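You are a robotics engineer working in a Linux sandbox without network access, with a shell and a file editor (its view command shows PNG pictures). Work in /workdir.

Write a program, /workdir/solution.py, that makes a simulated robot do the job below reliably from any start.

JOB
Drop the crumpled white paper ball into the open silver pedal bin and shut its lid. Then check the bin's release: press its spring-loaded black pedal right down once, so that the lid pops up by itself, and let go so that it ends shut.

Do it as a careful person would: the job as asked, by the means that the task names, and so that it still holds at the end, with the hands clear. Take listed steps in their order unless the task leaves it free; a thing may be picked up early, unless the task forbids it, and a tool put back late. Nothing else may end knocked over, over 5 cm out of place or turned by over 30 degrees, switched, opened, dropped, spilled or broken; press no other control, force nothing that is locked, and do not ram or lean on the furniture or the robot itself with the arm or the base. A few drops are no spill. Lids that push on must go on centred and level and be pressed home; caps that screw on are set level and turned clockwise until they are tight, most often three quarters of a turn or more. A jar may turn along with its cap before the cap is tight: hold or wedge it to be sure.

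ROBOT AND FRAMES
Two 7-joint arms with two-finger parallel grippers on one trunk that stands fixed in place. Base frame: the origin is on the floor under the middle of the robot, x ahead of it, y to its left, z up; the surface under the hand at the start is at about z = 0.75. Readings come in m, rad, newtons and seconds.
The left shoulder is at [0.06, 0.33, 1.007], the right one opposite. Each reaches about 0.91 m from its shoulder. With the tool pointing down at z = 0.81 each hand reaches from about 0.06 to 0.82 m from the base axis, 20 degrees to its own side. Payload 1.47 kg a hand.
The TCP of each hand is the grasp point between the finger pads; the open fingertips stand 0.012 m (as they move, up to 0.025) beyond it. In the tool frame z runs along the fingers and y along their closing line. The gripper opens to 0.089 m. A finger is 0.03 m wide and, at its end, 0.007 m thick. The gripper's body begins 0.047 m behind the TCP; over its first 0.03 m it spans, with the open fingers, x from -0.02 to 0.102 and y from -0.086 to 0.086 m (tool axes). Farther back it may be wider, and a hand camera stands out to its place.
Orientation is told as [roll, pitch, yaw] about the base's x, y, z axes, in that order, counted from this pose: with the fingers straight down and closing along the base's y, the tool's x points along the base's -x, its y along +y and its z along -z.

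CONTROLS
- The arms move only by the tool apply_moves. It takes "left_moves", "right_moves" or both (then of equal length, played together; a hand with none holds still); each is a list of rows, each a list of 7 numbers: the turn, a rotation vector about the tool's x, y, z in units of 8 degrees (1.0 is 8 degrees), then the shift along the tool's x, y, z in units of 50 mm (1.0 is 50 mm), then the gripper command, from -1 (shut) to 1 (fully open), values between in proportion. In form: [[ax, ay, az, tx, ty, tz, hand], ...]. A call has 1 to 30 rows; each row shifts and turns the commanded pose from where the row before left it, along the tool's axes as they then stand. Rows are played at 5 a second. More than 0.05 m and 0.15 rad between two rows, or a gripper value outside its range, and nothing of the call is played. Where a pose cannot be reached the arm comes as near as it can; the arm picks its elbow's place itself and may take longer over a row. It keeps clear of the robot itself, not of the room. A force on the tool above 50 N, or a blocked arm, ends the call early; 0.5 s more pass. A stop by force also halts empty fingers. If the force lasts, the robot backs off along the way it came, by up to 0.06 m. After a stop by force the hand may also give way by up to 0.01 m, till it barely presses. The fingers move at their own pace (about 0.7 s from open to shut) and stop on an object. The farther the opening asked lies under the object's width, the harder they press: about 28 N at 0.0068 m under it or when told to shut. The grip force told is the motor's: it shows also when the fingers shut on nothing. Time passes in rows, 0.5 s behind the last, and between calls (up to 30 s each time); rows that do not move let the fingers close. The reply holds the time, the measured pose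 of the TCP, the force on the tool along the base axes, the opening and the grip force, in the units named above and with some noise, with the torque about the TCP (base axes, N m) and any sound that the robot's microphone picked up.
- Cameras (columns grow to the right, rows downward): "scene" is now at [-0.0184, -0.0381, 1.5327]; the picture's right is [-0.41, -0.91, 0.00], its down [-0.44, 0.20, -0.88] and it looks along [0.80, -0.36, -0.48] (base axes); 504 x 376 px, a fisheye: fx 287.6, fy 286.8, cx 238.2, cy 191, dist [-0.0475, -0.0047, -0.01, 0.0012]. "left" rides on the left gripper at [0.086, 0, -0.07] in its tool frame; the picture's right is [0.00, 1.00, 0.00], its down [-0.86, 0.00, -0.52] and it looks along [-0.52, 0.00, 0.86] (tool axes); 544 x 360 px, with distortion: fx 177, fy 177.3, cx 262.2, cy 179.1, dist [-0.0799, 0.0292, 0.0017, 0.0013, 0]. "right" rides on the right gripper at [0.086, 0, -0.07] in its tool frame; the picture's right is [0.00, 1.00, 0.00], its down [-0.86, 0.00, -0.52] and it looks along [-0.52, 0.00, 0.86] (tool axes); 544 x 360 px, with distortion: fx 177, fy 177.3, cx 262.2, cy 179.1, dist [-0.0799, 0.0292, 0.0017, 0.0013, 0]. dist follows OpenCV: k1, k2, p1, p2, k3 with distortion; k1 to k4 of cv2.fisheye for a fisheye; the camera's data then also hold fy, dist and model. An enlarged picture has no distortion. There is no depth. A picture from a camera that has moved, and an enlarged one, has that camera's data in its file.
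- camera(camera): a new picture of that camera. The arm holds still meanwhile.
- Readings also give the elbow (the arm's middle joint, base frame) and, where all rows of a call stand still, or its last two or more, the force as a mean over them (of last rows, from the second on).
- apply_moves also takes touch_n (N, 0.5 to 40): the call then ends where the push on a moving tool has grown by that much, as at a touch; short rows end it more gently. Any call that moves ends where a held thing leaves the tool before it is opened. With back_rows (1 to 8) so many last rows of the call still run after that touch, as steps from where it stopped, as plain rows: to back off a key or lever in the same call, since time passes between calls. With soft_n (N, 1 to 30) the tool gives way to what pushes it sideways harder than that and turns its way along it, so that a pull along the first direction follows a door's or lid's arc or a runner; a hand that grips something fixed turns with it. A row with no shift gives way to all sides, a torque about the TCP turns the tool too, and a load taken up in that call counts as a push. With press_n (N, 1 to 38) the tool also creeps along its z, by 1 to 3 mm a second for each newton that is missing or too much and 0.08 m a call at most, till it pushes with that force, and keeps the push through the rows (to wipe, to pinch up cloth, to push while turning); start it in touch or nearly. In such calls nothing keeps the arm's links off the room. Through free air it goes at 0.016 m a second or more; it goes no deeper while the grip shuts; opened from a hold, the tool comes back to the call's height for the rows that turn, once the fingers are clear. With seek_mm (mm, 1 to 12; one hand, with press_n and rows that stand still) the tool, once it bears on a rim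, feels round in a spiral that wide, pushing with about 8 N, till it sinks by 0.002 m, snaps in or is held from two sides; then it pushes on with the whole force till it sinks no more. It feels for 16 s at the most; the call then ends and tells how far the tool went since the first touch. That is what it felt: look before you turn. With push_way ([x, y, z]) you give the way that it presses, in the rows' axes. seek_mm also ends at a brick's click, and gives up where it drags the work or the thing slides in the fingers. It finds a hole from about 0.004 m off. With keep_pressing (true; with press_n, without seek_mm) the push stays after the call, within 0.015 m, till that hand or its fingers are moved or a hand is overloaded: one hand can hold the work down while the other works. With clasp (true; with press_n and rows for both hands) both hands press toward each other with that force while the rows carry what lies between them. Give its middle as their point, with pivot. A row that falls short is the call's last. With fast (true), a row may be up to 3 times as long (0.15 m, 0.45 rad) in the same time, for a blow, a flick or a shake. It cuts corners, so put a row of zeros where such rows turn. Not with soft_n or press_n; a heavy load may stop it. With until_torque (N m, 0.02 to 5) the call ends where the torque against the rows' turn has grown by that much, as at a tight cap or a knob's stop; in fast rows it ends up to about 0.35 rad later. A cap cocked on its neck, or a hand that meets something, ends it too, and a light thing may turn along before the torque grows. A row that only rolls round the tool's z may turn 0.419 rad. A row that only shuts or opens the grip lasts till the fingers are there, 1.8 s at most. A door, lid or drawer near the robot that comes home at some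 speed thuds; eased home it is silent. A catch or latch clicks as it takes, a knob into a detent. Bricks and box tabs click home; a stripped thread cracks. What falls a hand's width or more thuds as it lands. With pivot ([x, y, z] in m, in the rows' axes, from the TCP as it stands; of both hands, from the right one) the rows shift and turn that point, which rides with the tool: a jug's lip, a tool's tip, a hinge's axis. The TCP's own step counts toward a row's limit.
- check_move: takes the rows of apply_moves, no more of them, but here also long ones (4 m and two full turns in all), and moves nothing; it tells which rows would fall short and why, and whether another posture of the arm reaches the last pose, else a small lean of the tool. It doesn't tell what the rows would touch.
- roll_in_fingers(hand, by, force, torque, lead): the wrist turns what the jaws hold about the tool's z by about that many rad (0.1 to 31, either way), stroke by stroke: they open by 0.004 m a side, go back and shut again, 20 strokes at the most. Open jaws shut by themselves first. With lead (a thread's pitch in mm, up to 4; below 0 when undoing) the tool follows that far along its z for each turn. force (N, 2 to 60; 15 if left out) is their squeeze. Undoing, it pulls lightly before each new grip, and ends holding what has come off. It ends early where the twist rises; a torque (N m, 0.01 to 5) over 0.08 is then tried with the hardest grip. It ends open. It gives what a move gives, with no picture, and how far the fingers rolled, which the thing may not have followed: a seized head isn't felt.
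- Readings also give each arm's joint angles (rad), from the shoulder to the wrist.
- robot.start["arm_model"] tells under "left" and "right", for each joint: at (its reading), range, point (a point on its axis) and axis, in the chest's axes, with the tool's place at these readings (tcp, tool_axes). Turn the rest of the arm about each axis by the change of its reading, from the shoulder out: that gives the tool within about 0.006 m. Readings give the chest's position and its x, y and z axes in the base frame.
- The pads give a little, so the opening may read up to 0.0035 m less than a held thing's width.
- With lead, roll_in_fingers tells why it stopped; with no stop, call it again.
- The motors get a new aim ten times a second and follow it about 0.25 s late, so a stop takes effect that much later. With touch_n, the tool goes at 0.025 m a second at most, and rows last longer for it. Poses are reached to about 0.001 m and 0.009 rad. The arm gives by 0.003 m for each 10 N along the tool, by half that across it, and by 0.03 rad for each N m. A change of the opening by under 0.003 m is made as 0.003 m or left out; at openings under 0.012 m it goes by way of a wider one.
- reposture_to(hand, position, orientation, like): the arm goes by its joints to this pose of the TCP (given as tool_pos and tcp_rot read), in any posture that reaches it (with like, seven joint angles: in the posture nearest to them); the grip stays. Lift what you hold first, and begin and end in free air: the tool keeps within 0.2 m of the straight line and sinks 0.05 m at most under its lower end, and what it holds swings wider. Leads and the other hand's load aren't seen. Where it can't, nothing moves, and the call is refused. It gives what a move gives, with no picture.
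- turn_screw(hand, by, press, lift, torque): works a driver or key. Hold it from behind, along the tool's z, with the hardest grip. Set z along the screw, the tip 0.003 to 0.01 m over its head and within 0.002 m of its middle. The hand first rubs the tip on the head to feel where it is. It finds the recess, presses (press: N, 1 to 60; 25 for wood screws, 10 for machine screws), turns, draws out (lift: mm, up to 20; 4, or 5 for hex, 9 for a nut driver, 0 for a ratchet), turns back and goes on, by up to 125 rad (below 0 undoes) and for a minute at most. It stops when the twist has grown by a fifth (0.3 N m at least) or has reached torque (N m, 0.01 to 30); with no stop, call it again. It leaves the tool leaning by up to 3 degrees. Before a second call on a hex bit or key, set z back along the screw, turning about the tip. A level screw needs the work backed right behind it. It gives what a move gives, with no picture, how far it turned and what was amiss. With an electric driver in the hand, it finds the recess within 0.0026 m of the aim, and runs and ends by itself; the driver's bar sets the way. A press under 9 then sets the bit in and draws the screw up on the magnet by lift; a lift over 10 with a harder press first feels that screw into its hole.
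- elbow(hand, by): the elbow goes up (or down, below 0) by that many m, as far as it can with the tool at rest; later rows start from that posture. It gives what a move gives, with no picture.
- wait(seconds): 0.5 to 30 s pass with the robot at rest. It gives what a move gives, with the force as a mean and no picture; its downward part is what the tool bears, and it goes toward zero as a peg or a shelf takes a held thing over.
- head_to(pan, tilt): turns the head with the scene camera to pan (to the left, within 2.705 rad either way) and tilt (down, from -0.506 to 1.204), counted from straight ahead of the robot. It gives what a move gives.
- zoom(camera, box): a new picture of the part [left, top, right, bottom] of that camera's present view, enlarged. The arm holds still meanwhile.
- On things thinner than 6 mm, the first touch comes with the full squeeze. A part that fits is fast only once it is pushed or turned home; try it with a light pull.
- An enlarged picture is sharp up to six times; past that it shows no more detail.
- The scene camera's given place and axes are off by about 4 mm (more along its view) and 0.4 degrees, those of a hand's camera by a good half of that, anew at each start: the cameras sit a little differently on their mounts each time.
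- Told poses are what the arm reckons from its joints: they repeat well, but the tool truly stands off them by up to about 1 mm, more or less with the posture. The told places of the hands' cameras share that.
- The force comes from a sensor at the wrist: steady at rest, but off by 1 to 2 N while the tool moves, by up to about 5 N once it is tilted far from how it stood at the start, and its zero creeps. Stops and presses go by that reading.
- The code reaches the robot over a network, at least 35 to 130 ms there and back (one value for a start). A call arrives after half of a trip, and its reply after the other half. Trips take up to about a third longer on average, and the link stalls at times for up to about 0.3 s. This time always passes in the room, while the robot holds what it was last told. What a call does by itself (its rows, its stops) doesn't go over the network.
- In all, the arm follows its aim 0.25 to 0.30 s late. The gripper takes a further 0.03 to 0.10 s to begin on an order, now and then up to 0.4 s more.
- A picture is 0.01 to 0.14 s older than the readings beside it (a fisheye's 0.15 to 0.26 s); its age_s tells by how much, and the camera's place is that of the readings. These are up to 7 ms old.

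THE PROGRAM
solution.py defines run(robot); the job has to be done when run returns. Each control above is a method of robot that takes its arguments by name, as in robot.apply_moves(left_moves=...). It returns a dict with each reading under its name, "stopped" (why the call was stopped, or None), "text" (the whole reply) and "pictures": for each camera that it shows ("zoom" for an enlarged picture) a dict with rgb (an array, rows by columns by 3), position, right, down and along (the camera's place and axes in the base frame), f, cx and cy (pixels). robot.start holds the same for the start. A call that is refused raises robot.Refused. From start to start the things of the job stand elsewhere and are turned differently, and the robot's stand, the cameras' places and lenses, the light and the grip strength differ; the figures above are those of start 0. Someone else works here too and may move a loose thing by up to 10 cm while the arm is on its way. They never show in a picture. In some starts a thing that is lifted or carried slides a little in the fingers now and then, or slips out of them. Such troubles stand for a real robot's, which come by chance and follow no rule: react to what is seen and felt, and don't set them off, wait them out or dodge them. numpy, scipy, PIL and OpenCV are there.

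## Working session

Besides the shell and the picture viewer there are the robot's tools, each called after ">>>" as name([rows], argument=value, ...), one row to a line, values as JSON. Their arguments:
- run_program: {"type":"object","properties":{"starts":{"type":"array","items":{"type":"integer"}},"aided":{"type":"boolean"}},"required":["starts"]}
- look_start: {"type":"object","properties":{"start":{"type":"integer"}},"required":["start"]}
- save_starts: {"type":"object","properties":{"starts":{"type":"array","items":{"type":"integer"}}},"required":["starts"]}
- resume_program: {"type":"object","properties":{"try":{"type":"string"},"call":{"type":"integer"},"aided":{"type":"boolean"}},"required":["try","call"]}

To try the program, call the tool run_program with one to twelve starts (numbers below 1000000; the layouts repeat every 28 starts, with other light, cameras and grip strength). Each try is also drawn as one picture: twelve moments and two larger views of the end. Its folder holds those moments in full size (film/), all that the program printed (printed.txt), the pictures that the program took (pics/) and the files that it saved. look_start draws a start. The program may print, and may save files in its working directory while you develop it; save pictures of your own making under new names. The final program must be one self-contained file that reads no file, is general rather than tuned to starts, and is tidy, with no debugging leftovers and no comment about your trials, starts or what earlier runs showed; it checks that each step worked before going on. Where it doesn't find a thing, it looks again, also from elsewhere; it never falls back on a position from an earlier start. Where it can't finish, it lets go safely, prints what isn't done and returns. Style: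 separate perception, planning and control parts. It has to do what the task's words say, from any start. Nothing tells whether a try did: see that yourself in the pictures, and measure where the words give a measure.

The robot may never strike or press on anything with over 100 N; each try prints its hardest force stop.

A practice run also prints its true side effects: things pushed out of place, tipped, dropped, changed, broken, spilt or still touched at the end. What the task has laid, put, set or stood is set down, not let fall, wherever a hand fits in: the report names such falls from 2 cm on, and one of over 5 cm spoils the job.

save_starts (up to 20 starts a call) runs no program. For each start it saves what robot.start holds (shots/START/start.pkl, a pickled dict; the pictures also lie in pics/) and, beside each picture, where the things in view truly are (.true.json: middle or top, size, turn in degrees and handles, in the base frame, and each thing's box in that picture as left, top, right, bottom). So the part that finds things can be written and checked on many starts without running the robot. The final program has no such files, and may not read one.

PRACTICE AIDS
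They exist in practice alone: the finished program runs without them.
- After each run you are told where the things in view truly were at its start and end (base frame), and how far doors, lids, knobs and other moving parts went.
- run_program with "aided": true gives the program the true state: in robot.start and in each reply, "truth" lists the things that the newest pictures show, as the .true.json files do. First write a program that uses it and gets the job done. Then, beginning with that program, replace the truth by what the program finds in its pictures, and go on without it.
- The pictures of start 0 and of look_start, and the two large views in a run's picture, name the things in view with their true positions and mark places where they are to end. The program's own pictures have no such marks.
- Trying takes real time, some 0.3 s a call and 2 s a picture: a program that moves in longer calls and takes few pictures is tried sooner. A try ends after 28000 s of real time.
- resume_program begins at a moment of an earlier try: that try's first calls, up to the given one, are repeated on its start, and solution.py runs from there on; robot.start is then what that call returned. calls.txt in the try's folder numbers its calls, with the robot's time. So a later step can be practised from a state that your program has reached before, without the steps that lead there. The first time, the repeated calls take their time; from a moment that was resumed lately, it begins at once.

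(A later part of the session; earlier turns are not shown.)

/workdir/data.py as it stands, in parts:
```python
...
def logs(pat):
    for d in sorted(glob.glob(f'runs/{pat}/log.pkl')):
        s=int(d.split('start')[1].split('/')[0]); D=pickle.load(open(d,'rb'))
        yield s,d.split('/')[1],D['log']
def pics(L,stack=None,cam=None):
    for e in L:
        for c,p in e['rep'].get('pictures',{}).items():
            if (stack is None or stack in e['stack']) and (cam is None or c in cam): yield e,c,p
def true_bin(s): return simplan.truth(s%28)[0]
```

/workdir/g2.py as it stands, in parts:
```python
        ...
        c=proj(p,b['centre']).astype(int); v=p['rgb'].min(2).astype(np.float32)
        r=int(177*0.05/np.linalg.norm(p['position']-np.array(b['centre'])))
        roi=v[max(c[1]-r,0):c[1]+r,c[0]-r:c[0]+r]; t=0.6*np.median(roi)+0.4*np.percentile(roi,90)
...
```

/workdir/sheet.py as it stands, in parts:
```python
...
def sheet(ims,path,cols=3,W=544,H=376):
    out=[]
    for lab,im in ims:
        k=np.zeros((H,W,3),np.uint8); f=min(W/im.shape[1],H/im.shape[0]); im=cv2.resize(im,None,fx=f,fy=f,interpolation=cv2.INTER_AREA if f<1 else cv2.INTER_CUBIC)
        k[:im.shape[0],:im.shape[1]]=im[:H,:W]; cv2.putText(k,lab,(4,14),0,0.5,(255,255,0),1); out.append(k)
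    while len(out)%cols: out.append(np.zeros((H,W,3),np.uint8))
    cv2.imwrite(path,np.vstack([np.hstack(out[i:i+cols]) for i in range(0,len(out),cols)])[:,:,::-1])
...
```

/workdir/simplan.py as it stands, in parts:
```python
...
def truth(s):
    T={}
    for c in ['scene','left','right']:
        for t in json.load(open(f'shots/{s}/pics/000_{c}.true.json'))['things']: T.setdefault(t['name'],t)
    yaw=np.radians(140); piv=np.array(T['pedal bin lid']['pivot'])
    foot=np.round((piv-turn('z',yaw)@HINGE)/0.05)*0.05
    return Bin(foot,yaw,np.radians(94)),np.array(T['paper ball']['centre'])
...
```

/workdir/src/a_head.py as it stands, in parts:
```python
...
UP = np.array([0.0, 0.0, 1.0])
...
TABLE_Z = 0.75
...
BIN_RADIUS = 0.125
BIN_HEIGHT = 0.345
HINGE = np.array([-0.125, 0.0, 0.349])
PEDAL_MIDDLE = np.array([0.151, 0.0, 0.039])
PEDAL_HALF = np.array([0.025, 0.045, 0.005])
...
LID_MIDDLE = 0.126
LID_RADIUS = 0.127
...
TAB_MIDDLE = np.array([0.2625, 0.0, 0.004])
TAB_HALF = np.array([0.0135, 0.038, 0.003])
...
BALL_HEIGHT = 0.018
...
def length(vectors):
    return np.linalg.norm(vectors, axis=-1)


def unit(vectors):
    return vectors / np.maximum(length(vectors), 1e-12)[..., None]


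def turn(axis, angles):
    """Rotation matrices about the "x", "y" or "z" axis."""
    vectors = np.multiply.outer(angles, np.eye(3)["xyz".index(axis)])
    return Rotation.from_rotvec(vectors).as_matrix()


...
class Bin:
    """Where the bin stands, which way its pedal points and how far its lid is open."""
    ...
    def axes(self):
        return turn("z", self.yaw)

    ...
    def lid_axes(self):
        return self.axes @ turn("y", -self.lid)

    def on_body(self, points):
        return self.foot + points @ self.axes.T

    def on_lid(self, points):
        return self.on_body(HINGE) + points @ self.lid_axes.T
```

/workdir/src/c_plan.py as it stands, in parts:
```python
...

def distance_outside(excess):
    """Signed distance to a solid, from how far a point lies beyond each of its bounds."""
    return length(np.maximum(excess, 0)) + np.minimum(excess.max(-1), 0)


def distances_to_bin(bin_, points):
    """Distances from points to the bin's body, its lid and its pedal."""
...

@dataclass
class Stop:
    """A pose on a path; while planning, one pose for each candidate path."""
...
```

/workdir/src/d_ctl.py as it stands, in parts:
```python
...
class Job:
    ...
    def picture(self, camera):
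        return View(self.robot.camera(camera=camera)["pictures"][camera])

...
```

View /workdir/v/a.png

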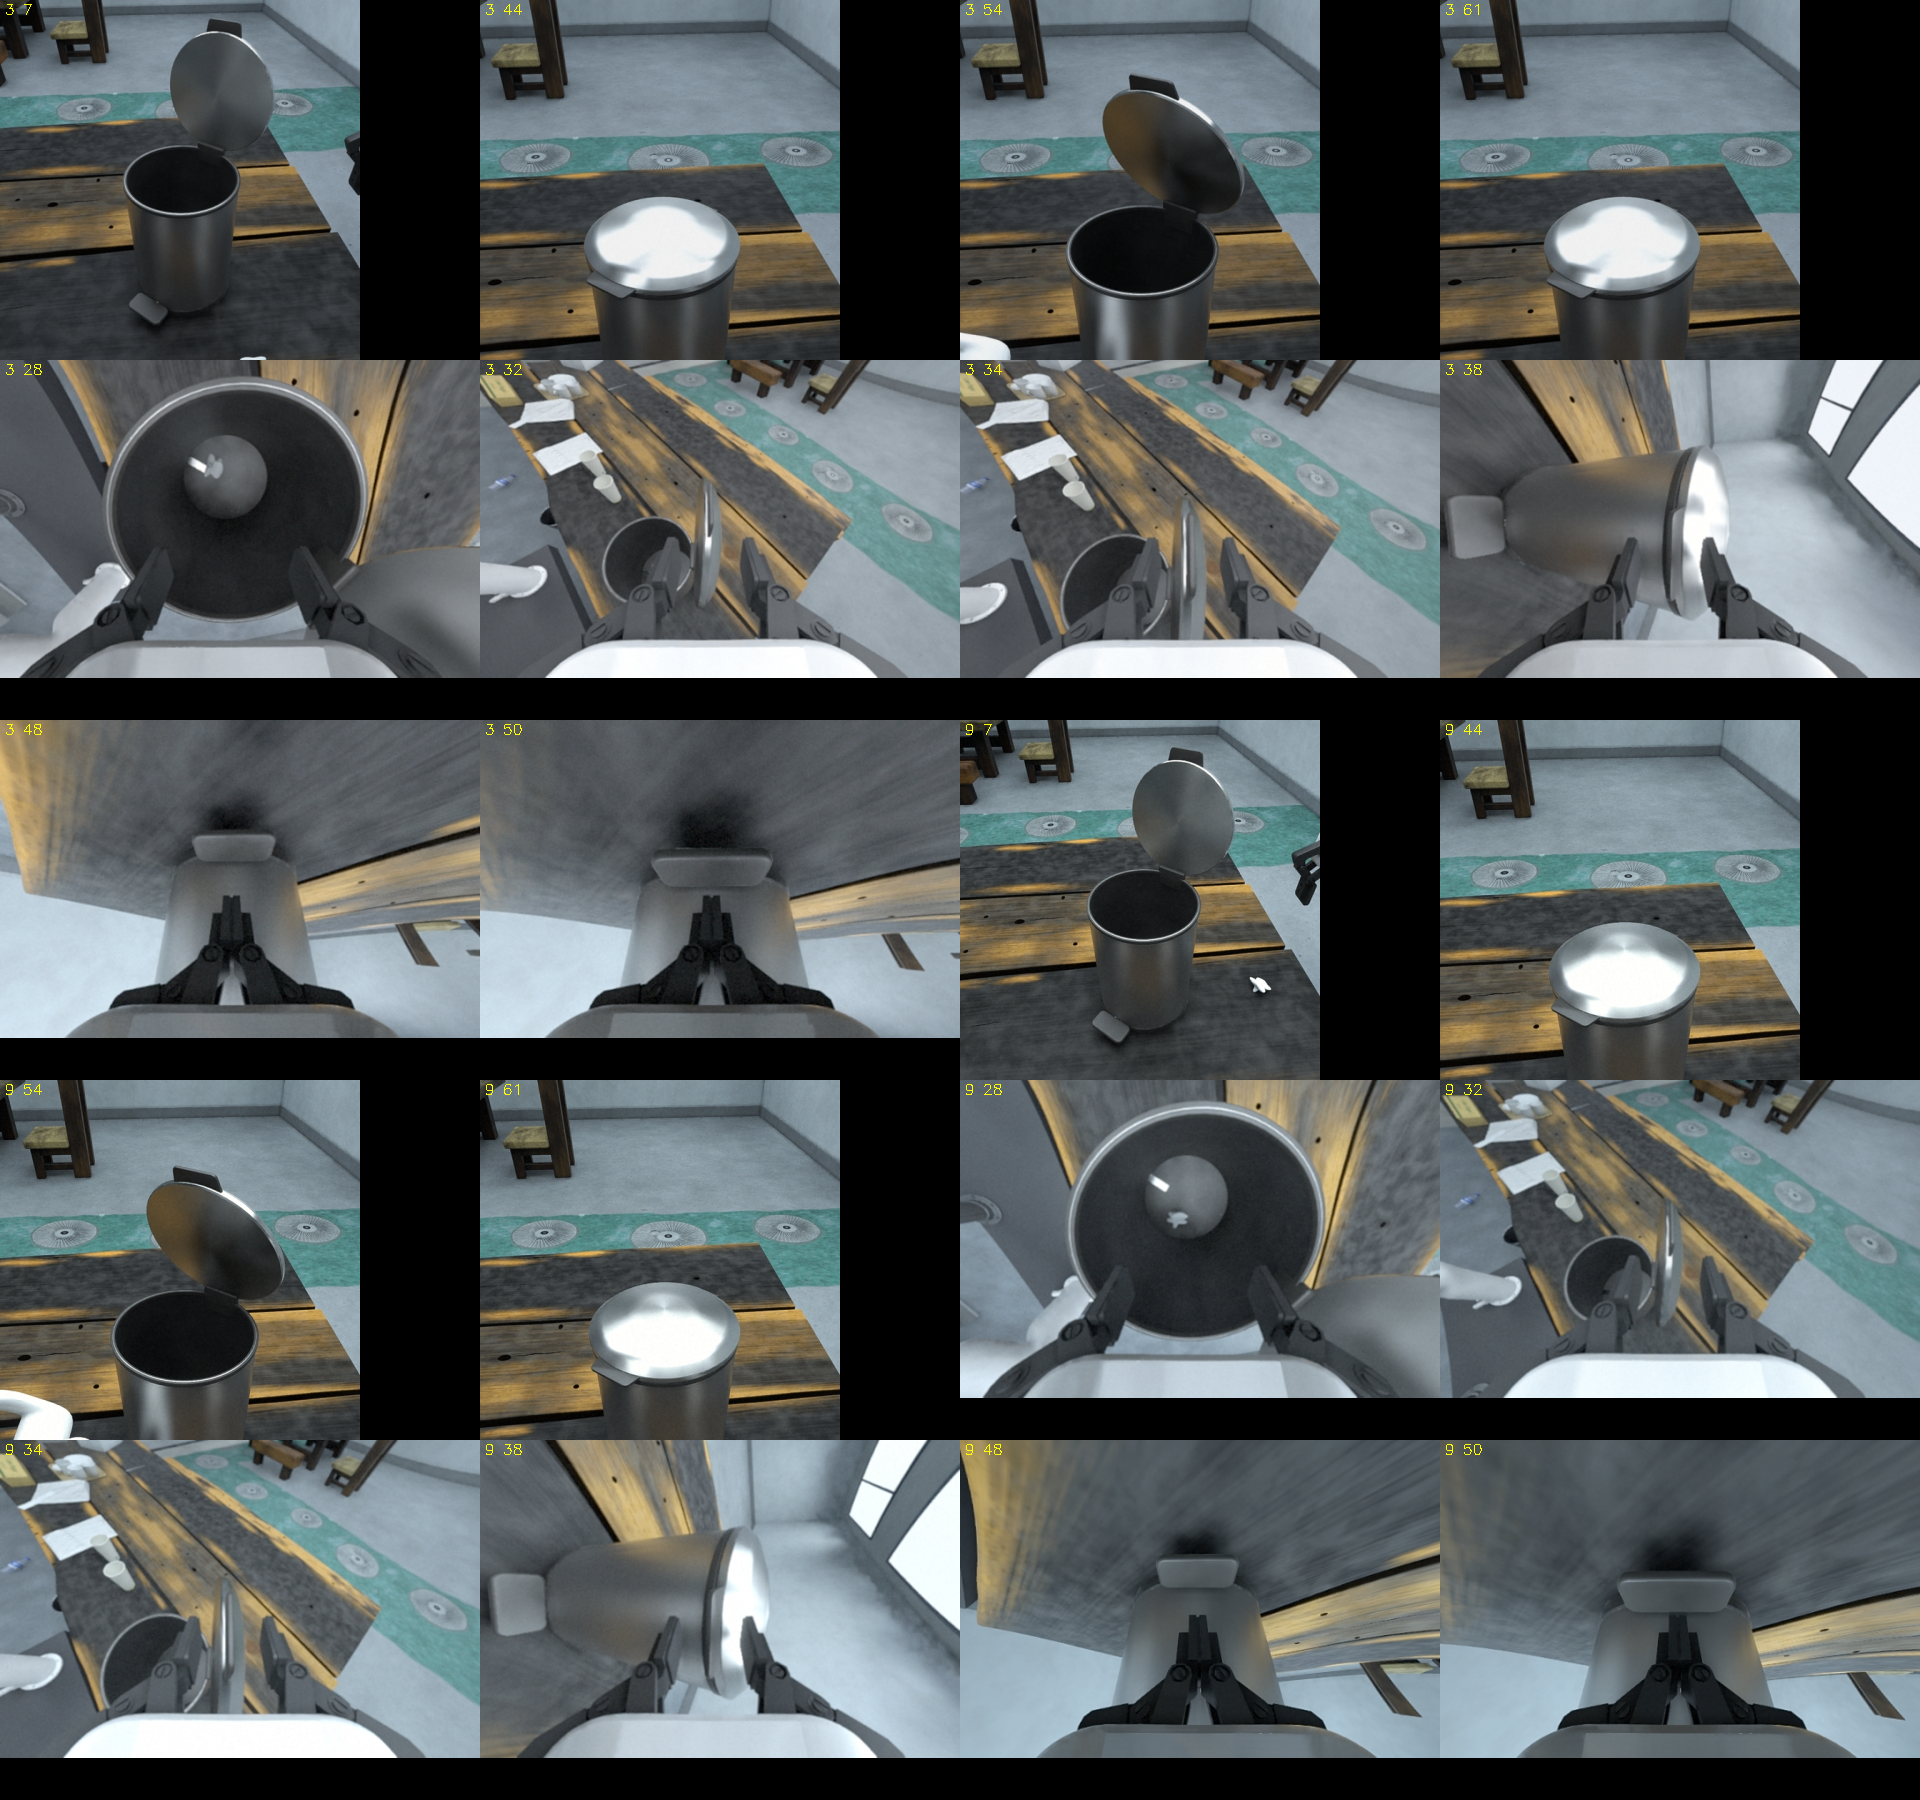

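```bash
cd /workdir && cat > src/b_see.py <<'E'
# -------------------------------------------------------------------------- perception

class View:
    """A picture with its camera: tells where points of the room lie in it and how they look."""

    def __init__(self, picture):
        self.rgb = picture["rgb"].astype(np.float32)
        self.shade = np.log(cv2.GaussianBlur(self.rgb.mean(2), (0, 0), 0.8) + 8)
        self.size = np.array(self.shade.shape[::-1])
        self.position = np.array(picture["position"])
        self.axes = np.array([picture["right"], picture["down"], picture["along"]])
        self.focal = np.array([picture["f"], picture.get("fy", picture["f"])])
        self.centre = np.array([picture["cx"], picture["cy"]])
        self.model, self.lens = picture.get("model"), picture.get("dist")

    def project(self, points):
        x, y, z = np.moveaxis((points - self.position) @ self.axes.T, -1, 0)
        depth = np.maximum(z, 1e-3)
        u, v = x / depth, y / depth
        square = u * u + v * v + 1e-12
        if self.model == "fisheye":
            angle = np.arctan(np.sqrt(square))
            scale = angle * np.polyval([*self.lens[3::-1], 1], angle ** 2) / np.sqrt(square)
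            u, v = scale * u, scale * v
        elif self.lens is not None:
            k1, k2, p1, p2, k3 = self.lens
            scale = np.polyval([k3, k2, k1, 1], square) + 2 * (p1 * v + p2 * u)
            u, v = scale * u + p2 * square, scale * v + p1 * square
        pixels = self.centre + self.focal * np.stack([u, v], -1)
        return np.where((z > 1e-3)[..., None], pixels, -1.0)

    def sample(self, image, points):
        """The values of an image of this view at points of the room; NaN where they are not shown."""
        pixels = np.moveaxis(self.project(points), -1, 0)[::-1]
        return ndimage.map_coordinates(image, pixels, order=1, cval=np.nan)

    def contrast(self, points, normals, width):
        """How much brighter it is outside an edge than inside, from -1 to 1."""
        step = np.nan_to_num(self.sample(self.shade, points + width * normals)
                             - self.sample(self.shade, points - width * normals))
        return step / (np.abs(step) + 0.5)


def circle(middle, radius, count=48):
    """Points of a level circle with their outward normals."""
    normals = turn("z", np.linspace(0, 2 * np.pi, count, endpoint=False))[:, :, 0]
    return middle + radius * normals, normals


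def plate(middle, half, count=6):
    """Points along the front and the sides of a level plate, with their outward normals."""
    along = np.linspace(-0.75, 0.75, count)[:, None]
    x, y, _ = np.eye(3)
    points = np.concatenate([x + along * y, y + along * x, -y + along * x])
    return middle + points * half, np.repeat([x, y, -y], count, axis=0)


MOUTH_EDGE = circle(BIN_HEIGHT * UP, MOUTH_RADIUS)
PEDAL_EDGE = plate(PEDAL_MIDDLE + PEDAL_HALF * UP, PEDAL_HALF)
LID_EDGE = circle(np.array([LID_MIDDLE, 0, 0]), LID_RADIUS)
TAB_EDGE = plate(TAB_MIDDLE, TAB_HALF)


def mouth_match(view, feet, width):
    """How well the dark opening shows over each of these places of the bin's foot."""
    points, normals = MOUTH_EDGE
    return view.contrast(feet[..., None, :] + points, normals, width).mean(-1)


def lid_match(view, bin_, width):
    edges = [np.abs(view.contrast(bin_.on_lid(points), normals @ bin_.lid_axes.T, width)).mean()
             for points, normals in (LID_EDGE, TAB_EDGE)]
    return edges[0] + 0.3 * edges[1]


def pedal_match(view, bin_, width):
    points, normals = PEDAL_EDGE
    return np.abs(view.contrast(bin_.on_body(points), normals @ bin_.axes.T, width)).mean()


def bin_match(view, bin_, width):
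    return (mouth_match(view, bin_.foot, width) + lid_match(view, bin_, width)
            + 0.5 * pedal_match(view, bin_, width))


def climb(match, first, steps):
    """The values near the first guess that give the best match, from broad edges to fine ones."""
    values = np.array(first, float)
    for width in (0.008, 0.004, 0.002):
        simplex = values + np.vstack([0 * values, np.diag(steps) * width / 0.008])
        values = optimize.minimize(lambda v: -match(v, width), values, method="Nelder-Mead", options={
            "initial_simplex": simplex, "xatol": 2e-4, "fatol": 1e-3}).x
    return values


def locate_bin(view):
    """The foot of the open bin, roughly, or None."""
    x, y = np.meshgrid(np.arange(0.3, 0.95, 0.01), np.arange(-0.7, 0.7, 0.01))
    feet = np.stack([x.ravel(), y.ravel(), np.full(x.size, TABLE_Z)], 1)
    matches = mouth_match(view, feet, 0.008)
    return feet[matches.argmax()], matches.max()


def fit_mouth(view, foot):
    return climb(lambda place, width: mouth_match(view, place, width), foot, [0.01] * 3)


def fit_bin(view, foot):
    """The open bin as it appears in a view, given roughly where it stands."""
    foot = fit_mouth(view, foot)
    rough = max((Bin(foot, yaw, lid) for yaw in np.radians(np.arange(0, 360, 4))
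                 for lid in np.radians(np.arange(70, 111, 4))),
                key=lambda bin_: bin_match(view, bin_, 0.008))
    values = climb(lambda v, width: bin_match(view, Bin(v[:3], *v[3:]), width),
                   [*foot, rough.yaw, rough.lid], [0.005] * 3 + [0.05] * 2)
    return Bin(values[:3], *values[3:])


E
sed -i 's/^BIN_HEIGHT = 0.345/MOUTH_RADIUS = 0.119\nBIN_HEIGHT = 0.345/' src/a_head.py
cat > see.py <<'E'
exec(''.join(open(f'/workdir/src/{n}.py').read() for n in ['a_head','b_see']))
np.set_printoptions(precision=3,suppress=True,linewidth=200)
E
cat > p1.py <<'E'
from see import *; from data import *; import time
E=[]
for s,n,L in logs('0[01][07-9]_*'):
    T=true_bin(s); ps=list(pics(L)); t=time.time()
    f,m=locate_bin(View(ps[0][2]))
    z=View([p for e,c,p in ps if c=='zoom'][0]); fm=fit_mouth(z,f); b=fit_bin(z,f)
    out=[(f-T.foot)*1000,round(m,2),(fm-T.foot)*1000,(b.foot-T.foot)*1000,np.degrees([b.yaw-T.yaw,b.lid]).round(1),np.array([mouth_match(z,b.foot,.002),lid_match(z,b,.002),pedal_match(z,b,.002)])]
    for e,c,p in pics(L,'drop'): out.append(((fit_mouth(View(p),b.foot)-T.foot)*1000).round(1))
    print(s,*[o.round(2 if abs(o).max()<1 else 1) if hasattr(o,'round') else o for o in out],f'{time.time()-t:.1f}s'); E.append([*(fm-T.foot),*(b.foot-T.foot),b.yaw-T.yaw])
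print(np.mean(E,0)*1000,np.std(E,0)*1000)
E
python3 p1.py
```

```text
0 [-10.   0.   0.] 0.48 [  7.3  -2.5 -15.6] [  2.4  -3.9 -11.5] [ 0.5 95.3] [0.56 0.52 0.15] [ 2.1 -3.3 -8.1] 0.7s
14 [0. 0. 0.] 0.42 [ 22.9  -1.8 -20.9] [ 19.2  -2.  -18.2] [ 0.4 94.7] [0.55 0.58 0.15] 0.7s
15 [10.  0.  0.] 0.53 [ 23.    4.4 -12.5] [ 21.2   3.1 -11.3] [ 0.5 95.1] [0.56 0.52 0.14] [ 1.1 -5.5  1.4] 0.7s
17 [10. 20.  0.] 0.56 [10.7 15.4 -7.7] [ 4.7 14.2 -3.5] [-0.2 95.2] [0.55 0.51 0.31] [ 10.4  23.2 -10.6] 0.7s
18 [10.  0.  0.] 0.56 [ 22.2  -1.7 -10.9] [16.6 -0.7 -6.9] [ 0.5 95.8] [0.58 0.43 0.4 ] [-0.3  0.3 -2.9] 0.7s
19 [20.  0.  0.] 0.64 [20.7  2.  -1.3] [19.1  1.7  0.1] [-0.2 95.1] [0.6  0.52 0.5 ] [ 1.4 -0.2 -4.2] 0.7s
21 [ 0. 10.  0.] 0.51 [ 13.1   8.6 -15.7] [ 11.8   7.6 -14.7] [ 0.3 95.5] [0.58 0.54 0.17] 0.6s
26 [30. 10.  0.] 0.58 [15.7  7.2  3. ] [12.4  6.3  4.4] [ 0.2 94.5] [0.53 0.47 0.3 ] 0.7s
3 [10.  0.  0.] 0.61 [ 21.9   1.1 -10.7] [13.9  1.5 -5. ] [ 1.1 95.8] [0.56 0.44 0.39] [-0.8 -2.  -0.8] 0.7s
5 [10.  0.  0.] 0.6 [18.3  0.3 -6.3] [15.5  0.4 -5.1] [ 0.7 95.1] [0.58 0.5  0.32] 0.7s
6 [10.  0.  0.] 0.49 [ 20.9   5.9 -14.6] [ 17.8   4.4 -12.9] [ 0.  95.1] [0.56 0.52 0.14] [25.7 -2.8 -9.9] 0.7s
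8 [10.  0.  0.] 0.59 [15.5  2.  -6.6] [10.5  2.6 -3.5] [ 2.1 96.9] [0.59 0.44 0.38] 0.7s
9 [0. 0. 0.] 0.37 [ 14.5  -0.6 -24.9] [ 12.8  -1.5 -23.9] [ 1.2 96. ] [0.57 0.51 0.23] [ 0.  -1.  -3.5] 0.7s
0 [-10.   0.   0.] 0.5 [  7.5  -2.3 -15.6] [  1.6  -3.3 -11.2] [ 0.6 95.6] [0.56 0.5  0.17] 0.6s
1 [ 10. -10.   0.] 0.54 [ 7.6 -3.9 -3.8] [ 5.6 -4.7 -2.7] [ 1.1 95.2] [0.56 0.54 0.28] 0.7s
10 [20. 10.  0.] 0.62 [16.1  3.6  1.8] [13.7  3.3  3.1] [ 0.3 94.8] [0.57 0.52 0.33] 0.6s
11 [10. 10.  0.] 0.58 [18.1  8.8 -7.5] [14.6  8.7 -5.7] [ 0.3 95. ] [0.56 0.53 0.3 ] 0.7s
12 [ 10. -10.   0.] 0.52 [14.5 -2.9 -7.8] [11.8 -3.2 -6.3] [ 0.5 95.2] [0.56 0.53 0.25] 0.6s
13 [10.  0.  0.] 0.63 [15.5  0.1 -6.8] [ 8.1 -0.1 -1.3] [ 1.  95.9] [0.54 0.51 0.41] 0.7s
16 [10.  0.  0.] 0.52 [ 19.7   3.8 -15.1] [ 19.    3.1 -14.8] [ 1.1 96. ] [0.59 0.54 0.24] 0.7s
2 [10.  0.  0.] 0.58 [ 18.    3.4 -10.9] [13.7  3.5 -9. ] [ 1.6 95.5] [0.56 0.54 0.34] 0.7s
20 [10.  0.  0.] 0.51 [ 23.6  -2.4 -11.7] [14.6 -2.9 -5.7] [-0.2 95.2] [0.55 0.52 0.28] 0.7s
22 [0. 0. 0.] 0.43 [ 19.    4.3 -15.8] [ 15.9   3.6 -14.5] [ 2.2 95.9] [0.56 0.49 0.28] 0.6s
4 [  0. -10.   0.] 0.5 [ 15.2  -7.3 -17.1] [ 13.4  -8.5 -15.8] [ 0.8 95.3] [0.58 0.52 0.25] 0.7s
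7 [10.  0.  0.] 0.63 [10.9  1.8  0.5] [12.9  0.7 -0.9] [ 0.5 95.6] [0.59 0.48 0.25] 0.7s
11 [10. 10.  0.] 0.59 [17.4  8.7 -7.2] [14.4  8.5 -5.5] [ 0.4 94.9] [0.56 0.53 0.3 ] 0.7s
18 [10.  0.  0.] 0.56 [ 22.2  -1.7 -10.9] [16.6 -0.7 -6.9] [ 0.5 95.8] [0.58 0.43 0.4 ] 0.7s
2 [10.  0.  0.] 0.59 [ 18.7   3.4 -11.7] [14.   3.3 -9.3] [ 1.5 95.5] [0.56 0.54 0.31] 0.7s
9 [-10.   0.   0.] 0.4 [ 15.   -0.8 -25.3] [ 13.9  -1.1 -24.8] [ 1.6 96.8] [0.58 0.5  0.23] 0.7s
[ 16.75   1.97 -10.68  13.16   1.52  -8.39  12.59] [ 4.65  4.72  6.94  4.74  4.64  7.03 10.88]
```

```bash
cd /workdir && cat > p2.py <<'E'
from see import *; from data import *; from sheet import sheet
ims=[]
for s,n,L in logs('00[78]_*'):
    T=true_bin(s)
    for e,c,p in list(pics(L,'drop'))+list(pics(L,cam=['zoom']))[:1]*(s in(0,3,19,17)):
        v=View(p); r=np.arange(0.09,0.15,0.0005); a=np.linspace(0,2*np.pi,360)
        P=T.mouth+r[:,None,None]*turn('z',a+T.yaw)[:,:,0][None]
        im=np.nan_to_num(np.dstack([v.sample(v.rgb[...,k],P) for k in range(3)])); im=(255*(im/255)**0.6).astype(np.uint8)
        im[[40,60,70],::6]=[255,0,0]
        ims.append((f'{s} {c}',im))
sheet(ims,'v/a.png',cols=2,W=720,H=240)
E
python3 p2.py
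```

```text
(no output)
```

View /workdir/v/a.png

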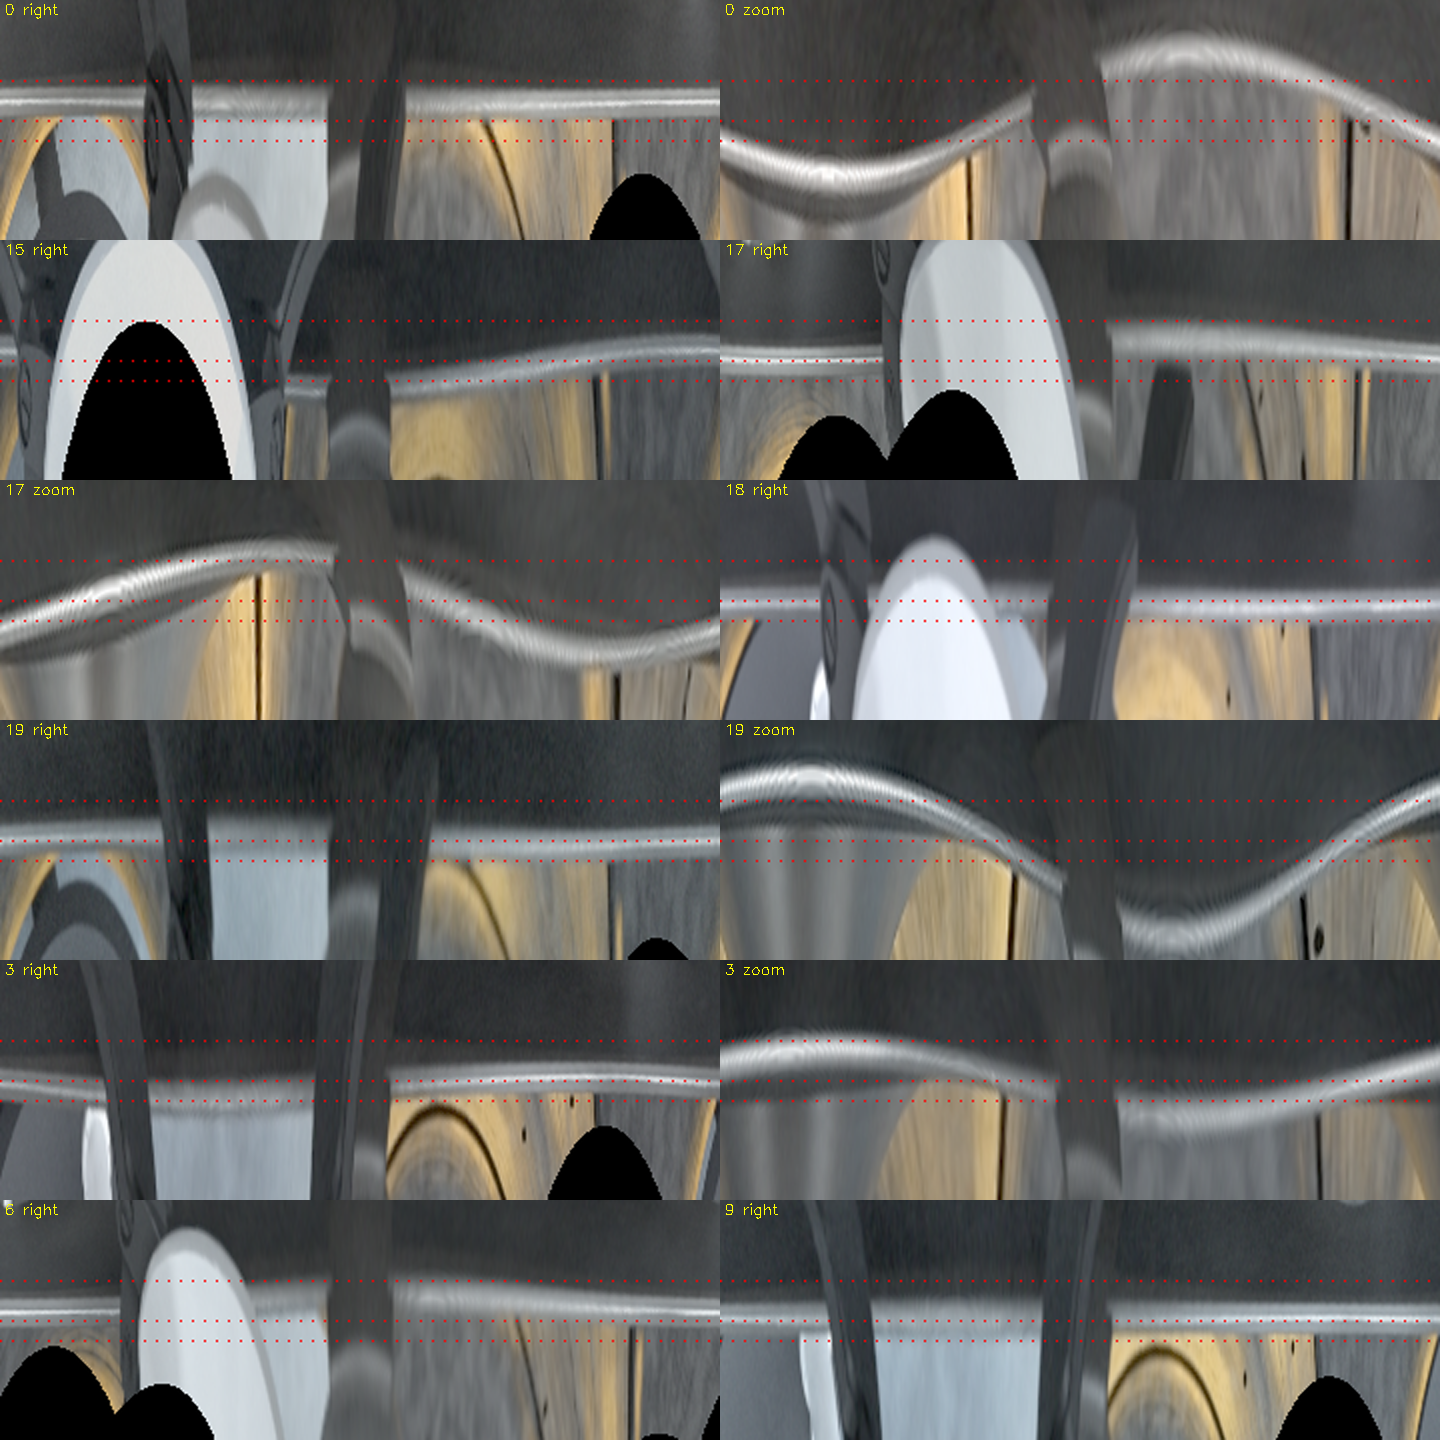

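```bash
cd /workdir && sed -i 's/^MOUTH_RADIUS = 0.119/MOUTH_RADIUS = 0.116/' src/a_head.py && python3 - <<'E'
s=open('/workdir/src/b_see.py').read()
s=s.replace('''    def __init__(self, picture):
        self.rgb = picture["rgb"].astype(np.float32)
''','''    def __init__(self, picture, from_hand=False):
        self.rgb = picture["rgb"].astype(np.float32)
        if from_hand:
            self.rgb = self.rgb[:int(CLEAR_OF_GRIPPER * len(self.rgb))]
''')
s=s.replace('''class View:''','''CLEAR_OF_GRIPPER = 0.85


class View:''')
a=s.index('def locate_bin'); b=s.index('def fit_bin')
s=s[:a]+'''def grid(middle, reach, step):
    """Points of a level square, as rows and columns."""
    offsets = np.arange(-reach, reach + step / 2, step)
    x, y = np.meshgrid(offsets, offsets)
    return middle + np.stack([x, y, 0 * x], -1)


def fit_mouth(view, near, reach):
    """The place of the bin's foot that suits the opening in a view best, and how well it does."""
    step = max(reach / 60, 0.003)
    feet = grid(near, reach, step).reshape(-1, 3)
    foot = feet[mouth_match(view, feet, max(step, 0.005)).argmax()]
    foot = climb(lambda place, width: mouth_match(view, place, width), foot, [0.006] * 3)
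    return foot, mouth_match(view, foot, 0.004)


'''+s[b:].replace("foot = fit_mouth(view, foot)","foot, _ = fit_mouth(view, foot, 0.04)")
open('/workdir/src/b_see.py','w').write(s)
E
cat > p1.py <<'E'
from see import *; from data import *; import time
E=[]
for s,n,L in logs('00[7-9]_*'):
    T=true_bin(s); ps=list(pics(L)); t=time.time()
    f,m=fit_mouth(View(ps[0][2]),np.array([0.6,0,.75]),0.5)
    z=View([p for e,c,p in ps if c=='zoom'][0]); fm,m2=fit_mouth(z,f,.04); b=fit_bin(z,f)
    out=[(f-T.foot)*1000,round(m,2),(fm-T.foot)*1000,round(m2,2),(b.foot-T.foot)*1000,np.degrees([b.yaw-T.yaw,b.lid]).round(1),np.array([mouth_match(z,b.foot,.002),lid_match(z,b,.002),pedal_match(z,b,.002)])]
    for e,c,p in pics(L,'drop'):
        ff,mm=fit_mouth(View(p,True),b.foot*[1,1,0]+[0,0,.75],.03); out+=[((ff-T.foot)*1000).round(1),mm.round(2)]
    print(s,*[o.round(2 if abs(o).max()<1 else 1) if hasattr(o,'round') else o for o in out],f'{time.time()-t:.1f}s'); E.append([*(fm-T.foot),*(b.foot-T.foot),b.yaw-T.yaw])
print(np.mean(E,0)*1000,np.std(E,0)*1000)
E
python3 p1.py
```

```text
0 [  1.8   1.3 -10.5] 0.6 [-8.5 -4.5 -4.4] 0.66 [-6.8 -4.4 -6.2] [ 0.5 95.7] [0.58 0.46 0.45] [ 1.  -1.4 -4.6] 0.6 0.9s
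14 [ 17.8   0.3 -15.5] 0.57 [ 5.7  1.7 -9.6] 0.64 [  5.    1.1 -10. ] [ 0.4 94.7] [0.56 0.48 0.4 ] 0.8s
15 [17.3  4.7 -6.3] 0.57 [ 7.   2.3 -1.5] 0.66 [ 7.6  2.1 -2.7] [ 0.2 95. ] [0.57 0.4  0.45] [ 0.7 -5.1  5.6] 0.44 0.8s
17 [ 7.3 16.6 -0.3] 0.59 [-5.2 10.6  3.3] 0.65 [-1.1 12.1 -0.2] [-0.1 95.1] [0.57 0.47 0.46] [-0.8 -0.  -3.4] 0.51 0.8s
18 [16.6  1.5 -3.6] 0.65 [8.3 0.6 0.1] 0.68 [12.1 -0.5 -3.6] [ 0.1 94.6] [0.6  0.41 0.49] [-0.6  1.4  1.8] 0.48 0.8s
19 [16.3  2.5  4.1] 0.64 [6.1 1.  9.3] 0.67 [14.7  1.5  3.1] [-0.6 94.5] [0.53 0.51 0.5 ] [ 0.5  1.4 -0.3] 0.6 0.8s
21 [ 8.1 10.3 -7.9] 0.62 [-1.7  5.1 -4.6] 0.67 [-1.1  5.4 -5.7] [-0.1 95.1] [0.59 0.42 0.42] 0.7s
26 [14.7  8.8  5.8] 0.55 [-1.4  3.7 13.8] 0.63 [ 3.7  3.7 10.1] [ 0.2 94.2] [0.53 0.43 0.44] 0.7s
3 [17.3  2.4 -5.9] 0.64 [7.1 2.2 0.1] 0.68 [ 9.4  1.2 -2.1] [ 0.5 94.3] [0.59 0.44 0.46] [-1.1 -0.1  2.5] 0.6 0.8s
5 [13.6  1.5 -2.3] 0.61 [ 2.4 -1.8  4.5] 0.66 [ 6.9 -1.4  1.3] [-0.1 94.2] [0.58 0.48 0.39] 0.8s
6 [ 19.9   6.8 -10.6] 0.56 [ 3.5  2.3 -3.4] 0.66 [ 4.6  2.4 -4.8] [-0.3 94.9] [0.56 0.44 0.44] [-1.1 -0.  -4.3] 0.52 0.8s
8 [13.3  3.3 -3.1] 0.6 [-1.6  3.   4.5] 0.67 [2.6 1.7 1.2] [ 0.6 93.8] [0.59 0.44 0.49] 0.8s
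9 [  8.3   0.8 -18.3] 0.63 [  1.1   0.4 -13.7] 0.66 [  0.7   0.1 -14.9] [-0.  94.7] [0.55 0.44 0.38] [-0.4  1.1 -0.1] 0.64 0.8s
0 [  1.7   1.3 -10.2] 0.6 [-8.3 -4.3 -4.5] 0.66 [-7.9 -4.7 -5.4] [ 0.2 95.2] [0.58 0.47 0.46] 0.8s
1 [ 2.1 -2.5  0.2] 0.62 [-7.  -2.5  6.8] 0.65 [-4.1 -3.5  4.2] [ 0.2 94.3] [0.57 0.48 0.5 ] 0.7s
10 [13.6  4.9  4.2] 0.6 [ 0.2  1.2 12.5] 0.65 [6.6 1.9 8.1] [ 0.6 95. ] [0.55 0.47 0.46] 0.7s
11 [14.5  9.7 -3.3] 0.59 [2.1 6.4 3.5] 0.65 [6.5 7.7 0.5] [-0.1 94.7] [0.56 0.48 0.37] 0.8s
12 [10.6 -1.8 -4.2] 0.59 [-1.5 -5.   3.2] 0.65 [ 2.3 -5.4  0.2] [ 0.4 94.6] [0.56 0.48 0.46] 0.8s
13 [11.2  1.4 -2.6] 0.61 [-0.2  0.3  3.8] 0.66 [ 2.2 -0.9  1.7] [-0. 94.] [0.57 0.53 0.49] 0.8s
16 [ 15.7   5.6 -10.4] 0.64 [ 5.   3.7 -4.2] 0.68 [ 5.8  3.2 -5.6] [-0.2 94.7] [0.59 0.45 0.46] 0.7s
2 [14.7  4.5 -7.3] 0.62 [1.9 3.3 0. ] 0.67 [ 4.4  2.4 -1.9] [ 0.6 94.6] [0.58 0.51 0.49] 0.8s
20 [19.8 -1.3 -7.5] 0.6 [ 6.1 -3.4 -0.6] 0.67 [ 7.9 -3.9 -2.2] [ 0.  95.3] [0.59 0.46 0.48] 0.8s
22 [ 15.2   5.3 -11.8] 0.6 [ 4.2  1.  -4.8] 0.67 [ 7.2  2.1 -7.6] [ 1.7 95.6] [0.58 0.4  0.45] 0.7s
4 [ 11.2  -5.6 -12.2] 0.63 [ 0.6 -5.9 -6.1] 0.68 [ 1.7 -6.9 -7.5] [-0.1 94.4] [0.59 0.42 0.47] 0.7s
7 [6.2 2.4 3.5] 0.61 [-4.9  3.9 11.2] 0.67 [-0.1  3.1  7.5] [-0.5 94.6] [0.58 0.43 0.47] 0.8s
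[ 0.84  1.01  0.76  3.63  0.81 -1.7   2.88] [4.8  3.79 6.66 5.25 4.15 5.68 7.76]
```

```bash
cd /workdir && python3 - <<'E'
s=open('/workdir/src/c_plan.py').read()
a=s.index('def distance_outside'); b=s.index('@dataclass\nclass Stop')
blk=s[a:b]; open('/workdir/src/c_plan.py','w').write(s[:a]+s[b:])
open('/workdir/src/a_head.py','a').write(blk)
E
cat >> src/b_see.py <<'E'
def lid_angle(view, bin_):
    """How far the lid of a bin that was fitted from the same place is open now."""
    return max(np.radians(np.arange(0, 111)),
               key=lambda angle: lid_match(view, replace(bin_, lid=angle), 0.004))


@dataclass
class Ball:
    """Where the ball lies, its outline from above round that place, and how much it stands out."""
    place: np.ndarray
    outline: np.ndarray
    contrast: float

    def width_across(self, yaws):
        """The width between the jaws of a hand that is turned by each of these angles."""
        return np.ptp(turn("z", yaws)[..., 1] @ self.outline.T, axis=-1)


def disc(diameter):
    size = int(diameter / MAP_STEP) | 1
    return cv2.getStructuringElement(cv2.MORPH_ELLIPSE, (size, size))


def white_lumps(view, points, hidden=False):
    """The white things of the ball's size that a view shows on a level grid of points."""
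    white = np.log(view.sample(view.rgb.min(2), points) + 8)
    unseen = np.isnan(white) | hidden
    white = np.where(unseen, 0, white).astype(np.float32)
    ground = cv2.dilate(cv2.erode(np.where(unseen, 9, white), disc(0.085)), disc(0.085))
    peak = cv2.dilate(cv2.morphologyEx(white, cv2.MORPH_OPEN, disc(0.012)), disc(0.06))
    mask = (white > ground + 0.3) & (white > np.log(0.55 * np.exp(ground) + 0.45 * np.exp(peak)))
    labels, _ = ndimage.label(cv2.morphologyEx(mask.astype(np.uint8), cv2.MORPH_OPEN, disc(0.007)))
    lumps = []
    for label, box in enumerate(ndimage.find_objects(labels), 1):
        box = tuple(slice(max(side.start - 10, 0), side.stop + 10) for side in box)
        lump = (labels[box] == label).astype(np.uint8)
        ring = cv2.dilate(lump, disc(0.03)) > cv2.dilate(lump, disc(0.012))
        inside = points[box][lump > 0]
        place = inside.mean(0)
        sight = unit(place - view.position)
        level = unit(sight * [1, 1, 0])
        squeeze = 1 - 1 / np.hypot(1, 0.7 * length(sight[:2]) / sight[2])
        outline = inside - place - squeeze * np.outer((inside - place) @ level, level)
        area = len(inside) * MAP_STEP ** 2 * (1 - squeeze)
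        ring &= ~unseen[box]
        if area < 0.0004 or not ring.any():
            continue
        contrast = np.median(white[box][lump > 0]) - np.percentile(white[box][ring], 70)
        colour = np.array([np.median(view.sample(view.rgb[..., k], inside)) for k in range(3)])
        ball = Ball(place, outline, contrast)
        widths = ball.width_across(np.linspace(0, np.pi, 18))
        ball.info = dict(area=area * 1e4, wmin=widths.min()*1e3, wmax=widths.max()*1e3, c=contrast, rb=colour[0] / colour[2], v=colour.min(), el=np.degrees(np.arcsin(-sight[2])))
        if area < 0.005 and widths.max() < 0.11:
            lumps.append(ball)
    return lumps


def behind_bin(view, bin_, point):
    line = view.position + np.linspace(0, 1, 100)[:, None] * (point - view.position)
    return min(gaps.min() for gaps in distances_to_bin(bin_, line).values()) < 0


def balls_on_table(view, bin_, near, reach):
    points = grid(np.array([*near[:2], TABLE_Z + BALL_HEIGHT]), reach, MAP_STEP)
    return [ball for ball in white_lumps(view, points) if not behind_bin(view, bin_, ball.place)]


E
sed -i 's/^CLEAR_OF_GRIPPER = 0.85/CLEAR_OF_GRIPPER = 0.85\nMAP_STEP = 0.002/' src/b_see.py
cat > p3.py <<'E'
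from see import *; from data import *; import simplan,time,collections
def fmt(b): return ' '.join(f'{k} {v:.2f}' if k in('c','rb') else f'{k} {v:.0f}' for k,v in b.info.items())
TP=[];FP=[];miss=[]
def test(tag,p,hand,T,ball,near=np.array([0.55,0]),reach=0.7):
    v=View(p,hand); bs=[b for b in balls_on_table(v,T,near,reach) if b.place[0]>0.15 and min(length(b.place[:2]-[0.06,y]) for y in(-.33,.33))<0.85]
    hit=False
    for b in bs:
        if length((b.place-ball)[:2])<0.03: TP.append((tag,b,(b.place-ball)[:2])); hit=True
        else: FP.append((tag,b))
    if not hit: miss.append((tag,ball[:2],bool(behind_bin(v,T,ball)),v.project(ball).round()))
t=time.time()
for s in range(40):
    st=pickle.load(open(f'shots/{s}/start.pkl','rb')); T,ball=simplan.truth(s)
    for c in('scene','right','left'): test(f'{s} {c}',st['pictures'][c],c!='scene',T,ball)
print((time.time()-t)/120)
for k in TP[0][1].info: print(k,np.percentile([b.info[k] for _,b,_ in TP],[0,2,10,50,90,98,100]))
print('err',np.percentile([length(e) for _,_,e in TP],[50,90,100]),len(TP))
print('MISS'); [print(m) for m in miss if not m[2]]
FP=[(t,b) for t,b in FP if b.info['area']>8 and b.info['c']>0.3 and b.info['wmax']<85 and b.info['wmin']>22]
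print('FP',len(FP)); [print(t,b.place[:2],fmt(b)) for t,b in FP[:60]]
E
python3 p3.py
```

```text
0.2088640034198761
area [ 5.    6.17 12.37 18.72 23.76 25.82 26.84]
wmin [19.03 22.69 29.7  45.95 51.14 52.96 53.95]
wmax [32.57 35.94 58.55 63.15 66.92 68.85 70.38]
c [0.9  0.98 1.09 1.24 1.39 1.49 1.52]
rb [0.82 0.84 0.88 0.95 1.   1.01 1.03]
v [164.66 183.76 198.76 224.71 251.65 253.91 254.33]
el [32.46 35.65 38.84 50.31 68.43 75.37 77.8 ]
err [0.01 0.01 0.02] 115
MISS
('13 scene', array([ 0.38, -0.1 ]), False, array([194., 381.]))
('23 scene', array([ 0.39, -0.28]), False, array([331., 377.]))
FP 49
0 right [0.84 0.12] area 14 wmin 24 wmax 76 c 0.31 rb 2.08 v 103 el 35
0 left [0.59 0.64] area 28 wmin 58 wmax 78 c 0.46 rb 1.18 v 138 el 49
1 left [0.22 0.67] area 22 wmin 41 wmax 68 c 0.32 rb 0.78 v 74 el 57
1 left [0.68 0.68] area 22 wmin 57 wmax 71 c 0.88 rb 1.09 v 82 el 44
2 left [0.25 0.68] area 28 wmin 44 wmax 81 c 0.40 rb 0.80 v 61 el 57
4 left [0.69 0.68] area 27 wmin 56 wmax 83 c 0.73 rb 1.02 v 93 el 43
4 left [0.15 0.69] area 8 wmin 23 wmax 84 c 0.67 rb 0.78 v 95 el 55
5 right [0.61 0.64] area 24 wmin 54 wmax 85 c 0.69 rb 0.99 v 120 el 27
6 scene [0.78 0.68] area 13 wmin 41 wmax 57 c 0.83 rb 1.27 v 57 el 37
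6 scene [0.65 0.69] area 13 wmin 28 wmax 71 c 0.81 rb 0.96 v 108 el 40
6 right [0.65 0.67] area 23 wmin 44 wmax 71 c 0.78 rb 1.00 v 124 el 26
7 scene [0.62 0.69] area 16 wmin 32 wmax 74 c 0.97 rb 0.89 v 139 el 38
8 left [0.64 0.5 ] area 28 wmin 60 wmax 79 c 0.44 rb 0.93 v 131 el 51
10 right [0.6  0.63] area 21 wmin 45 wmax 69 c 0.74 rb 0.99 v 117 el 27
10 left [0.6  0.65] area 27 wmin 57 wmax 79 c 0.56 rb 0.98 v 124 el 48
11 right [0.83 0.11] area 13 wmin 22 wmax 76 c 0.33 rb 1.93 v 85 el 36
12 scene [0.6  0.65] area 32 wmin 60 wmax 79 c 0.68 rb 1.04 v 94 el 41
12 right [0.6  0.63] area 27 wmin 53 wmax 76 c 0.77 rb 0.99 v 118 el 28
12 left [0.6  0.64] area 27 wmin 52 wmax 76 c 0.49 rb 1.02 v 128 el 48
15 left [0.6  0.64] area 28 wmin 57 wmax 78 c 0.52 rb 0.94 v 162 el 48
18 scene [0.18 0.68] area 10 wmin 34 wmax 58 c 1.21 rb 0.89 v 226 el 45
18 scene [0.52 0.68] area 26 wmin 46 wmax 82 c 0.94 rb 0.87 v 129 el 40
19 right [0.55 0.59] area 28 wmin 56 wmax 77 c 0.71 rb 0.95 v 134 el 29
21 scene [0.54 0.69] area 12 wmin 26 wmax 66 c 0.88 rb 0.91 v 110 el 41
21 left [0.54 0.69] area 20 wmin 37 wmax 79 c 0.88 rb 1.03 v 134 el 49
22 scene [0.55 0.68] area 21 wmin 39 wmax 78 c 0.88 rb 1.09 v 100 el 41
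22 left [0.55 0.69] area 19 wmin 37 wmax 78 c 0.86 rb 1.01 v 127 el 49
23 right [0.55 0.58] area 27 wmin 55 wmax 75 c 0.72 rb 0.96 v 155 el 29
24 left [0.59 0.64] area 28 wmin 57 wmax 79 c 0.47 rb 0.88 v 135 el 49
25 scene [0.6  0.64] area 33 wmin 63 wmax 84 c 0.46 rb 0.89 v 112 el 41
25 left [0.6  0.64] area 29 wmin 60 wmax 81 c 0.49 rb 0.95 v 151 el 48
26 right [0.65 0.67] area 21 wmin 41 wmax 71 c 0.82 rb 1.00 v 138 el 26
27 left [0.67 0.68] area 23 wmin 52 wmax 71 c 0.31 rb 1.13 v 64 el 44
28 left [0.59 0.64] area 29 wmin 62 wmax 83 c 0.39 rb 0.93 v 151 el 48
29 left [0.22 0.67] area 21 wmin 41 wmax 68 c 0.32 rb 0.71 v 63 el 57
30 scene [0.6  0.54] area 19 wmin 42 wmax 72 c 0.31 rb 0.93 v 115 el 41
30 left [0.25 0.68] area 30 wmin 46 wmax 82 c 0.44 rb 0.74 v 76 el 57
31 left [0.67 0.68] area 20 wmin 52 wmax 66 c 0.67 rb 1.02 v 71 el 44
33 right [0.59 0.63] area 15 wmin 36 wmax 66 c 0.76 rb 1.01 v 144 el 27
33 left [0.59 0.64] area 27 wmin 58 wmax 77 c 0.36 rb 0.89 v 119 el 49
34 scene [0.79 0.68] area 18 wmin 53 wmax 70 c 0.64 rb 1.35 v 58 el 36
34 scene [0.65 0.69] area 17 wmin 33 wmax 77 c 0.89 rb 1.01 v 125 el 39
34 right [0.65 0.68] area 16 wmin 33 wmax 66 c 0.76 rb 1.06 v 155 el 26
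36 left [0.64 0.5 ] area 30 wmin 61 wmax 81 c 0.51 rb 0.94 v 134 el 51
37 left [0.18 0.67] area 10 wmin 22 wmax 67 c 0.39 rb 0.77 v 57 el 57
38 right [0.6  0.62] area 31 wmin 60 wmax 80 c 0.69 rb 0.91 v 156 el 28
38 left [0.59 0.65] area 27 wmin 57 wmax 78 c 0.56 rb 0.90 v 132 el 48
39 right [0.6  0.63] area 21 wmin 46 wmax 67 c 0.53 rb 1.00 v 141 el 27
39 left [0.6  0.64] area 28 wmin 59 wmax 81 c 0.44 rb 0.88 v 152 el 48
```

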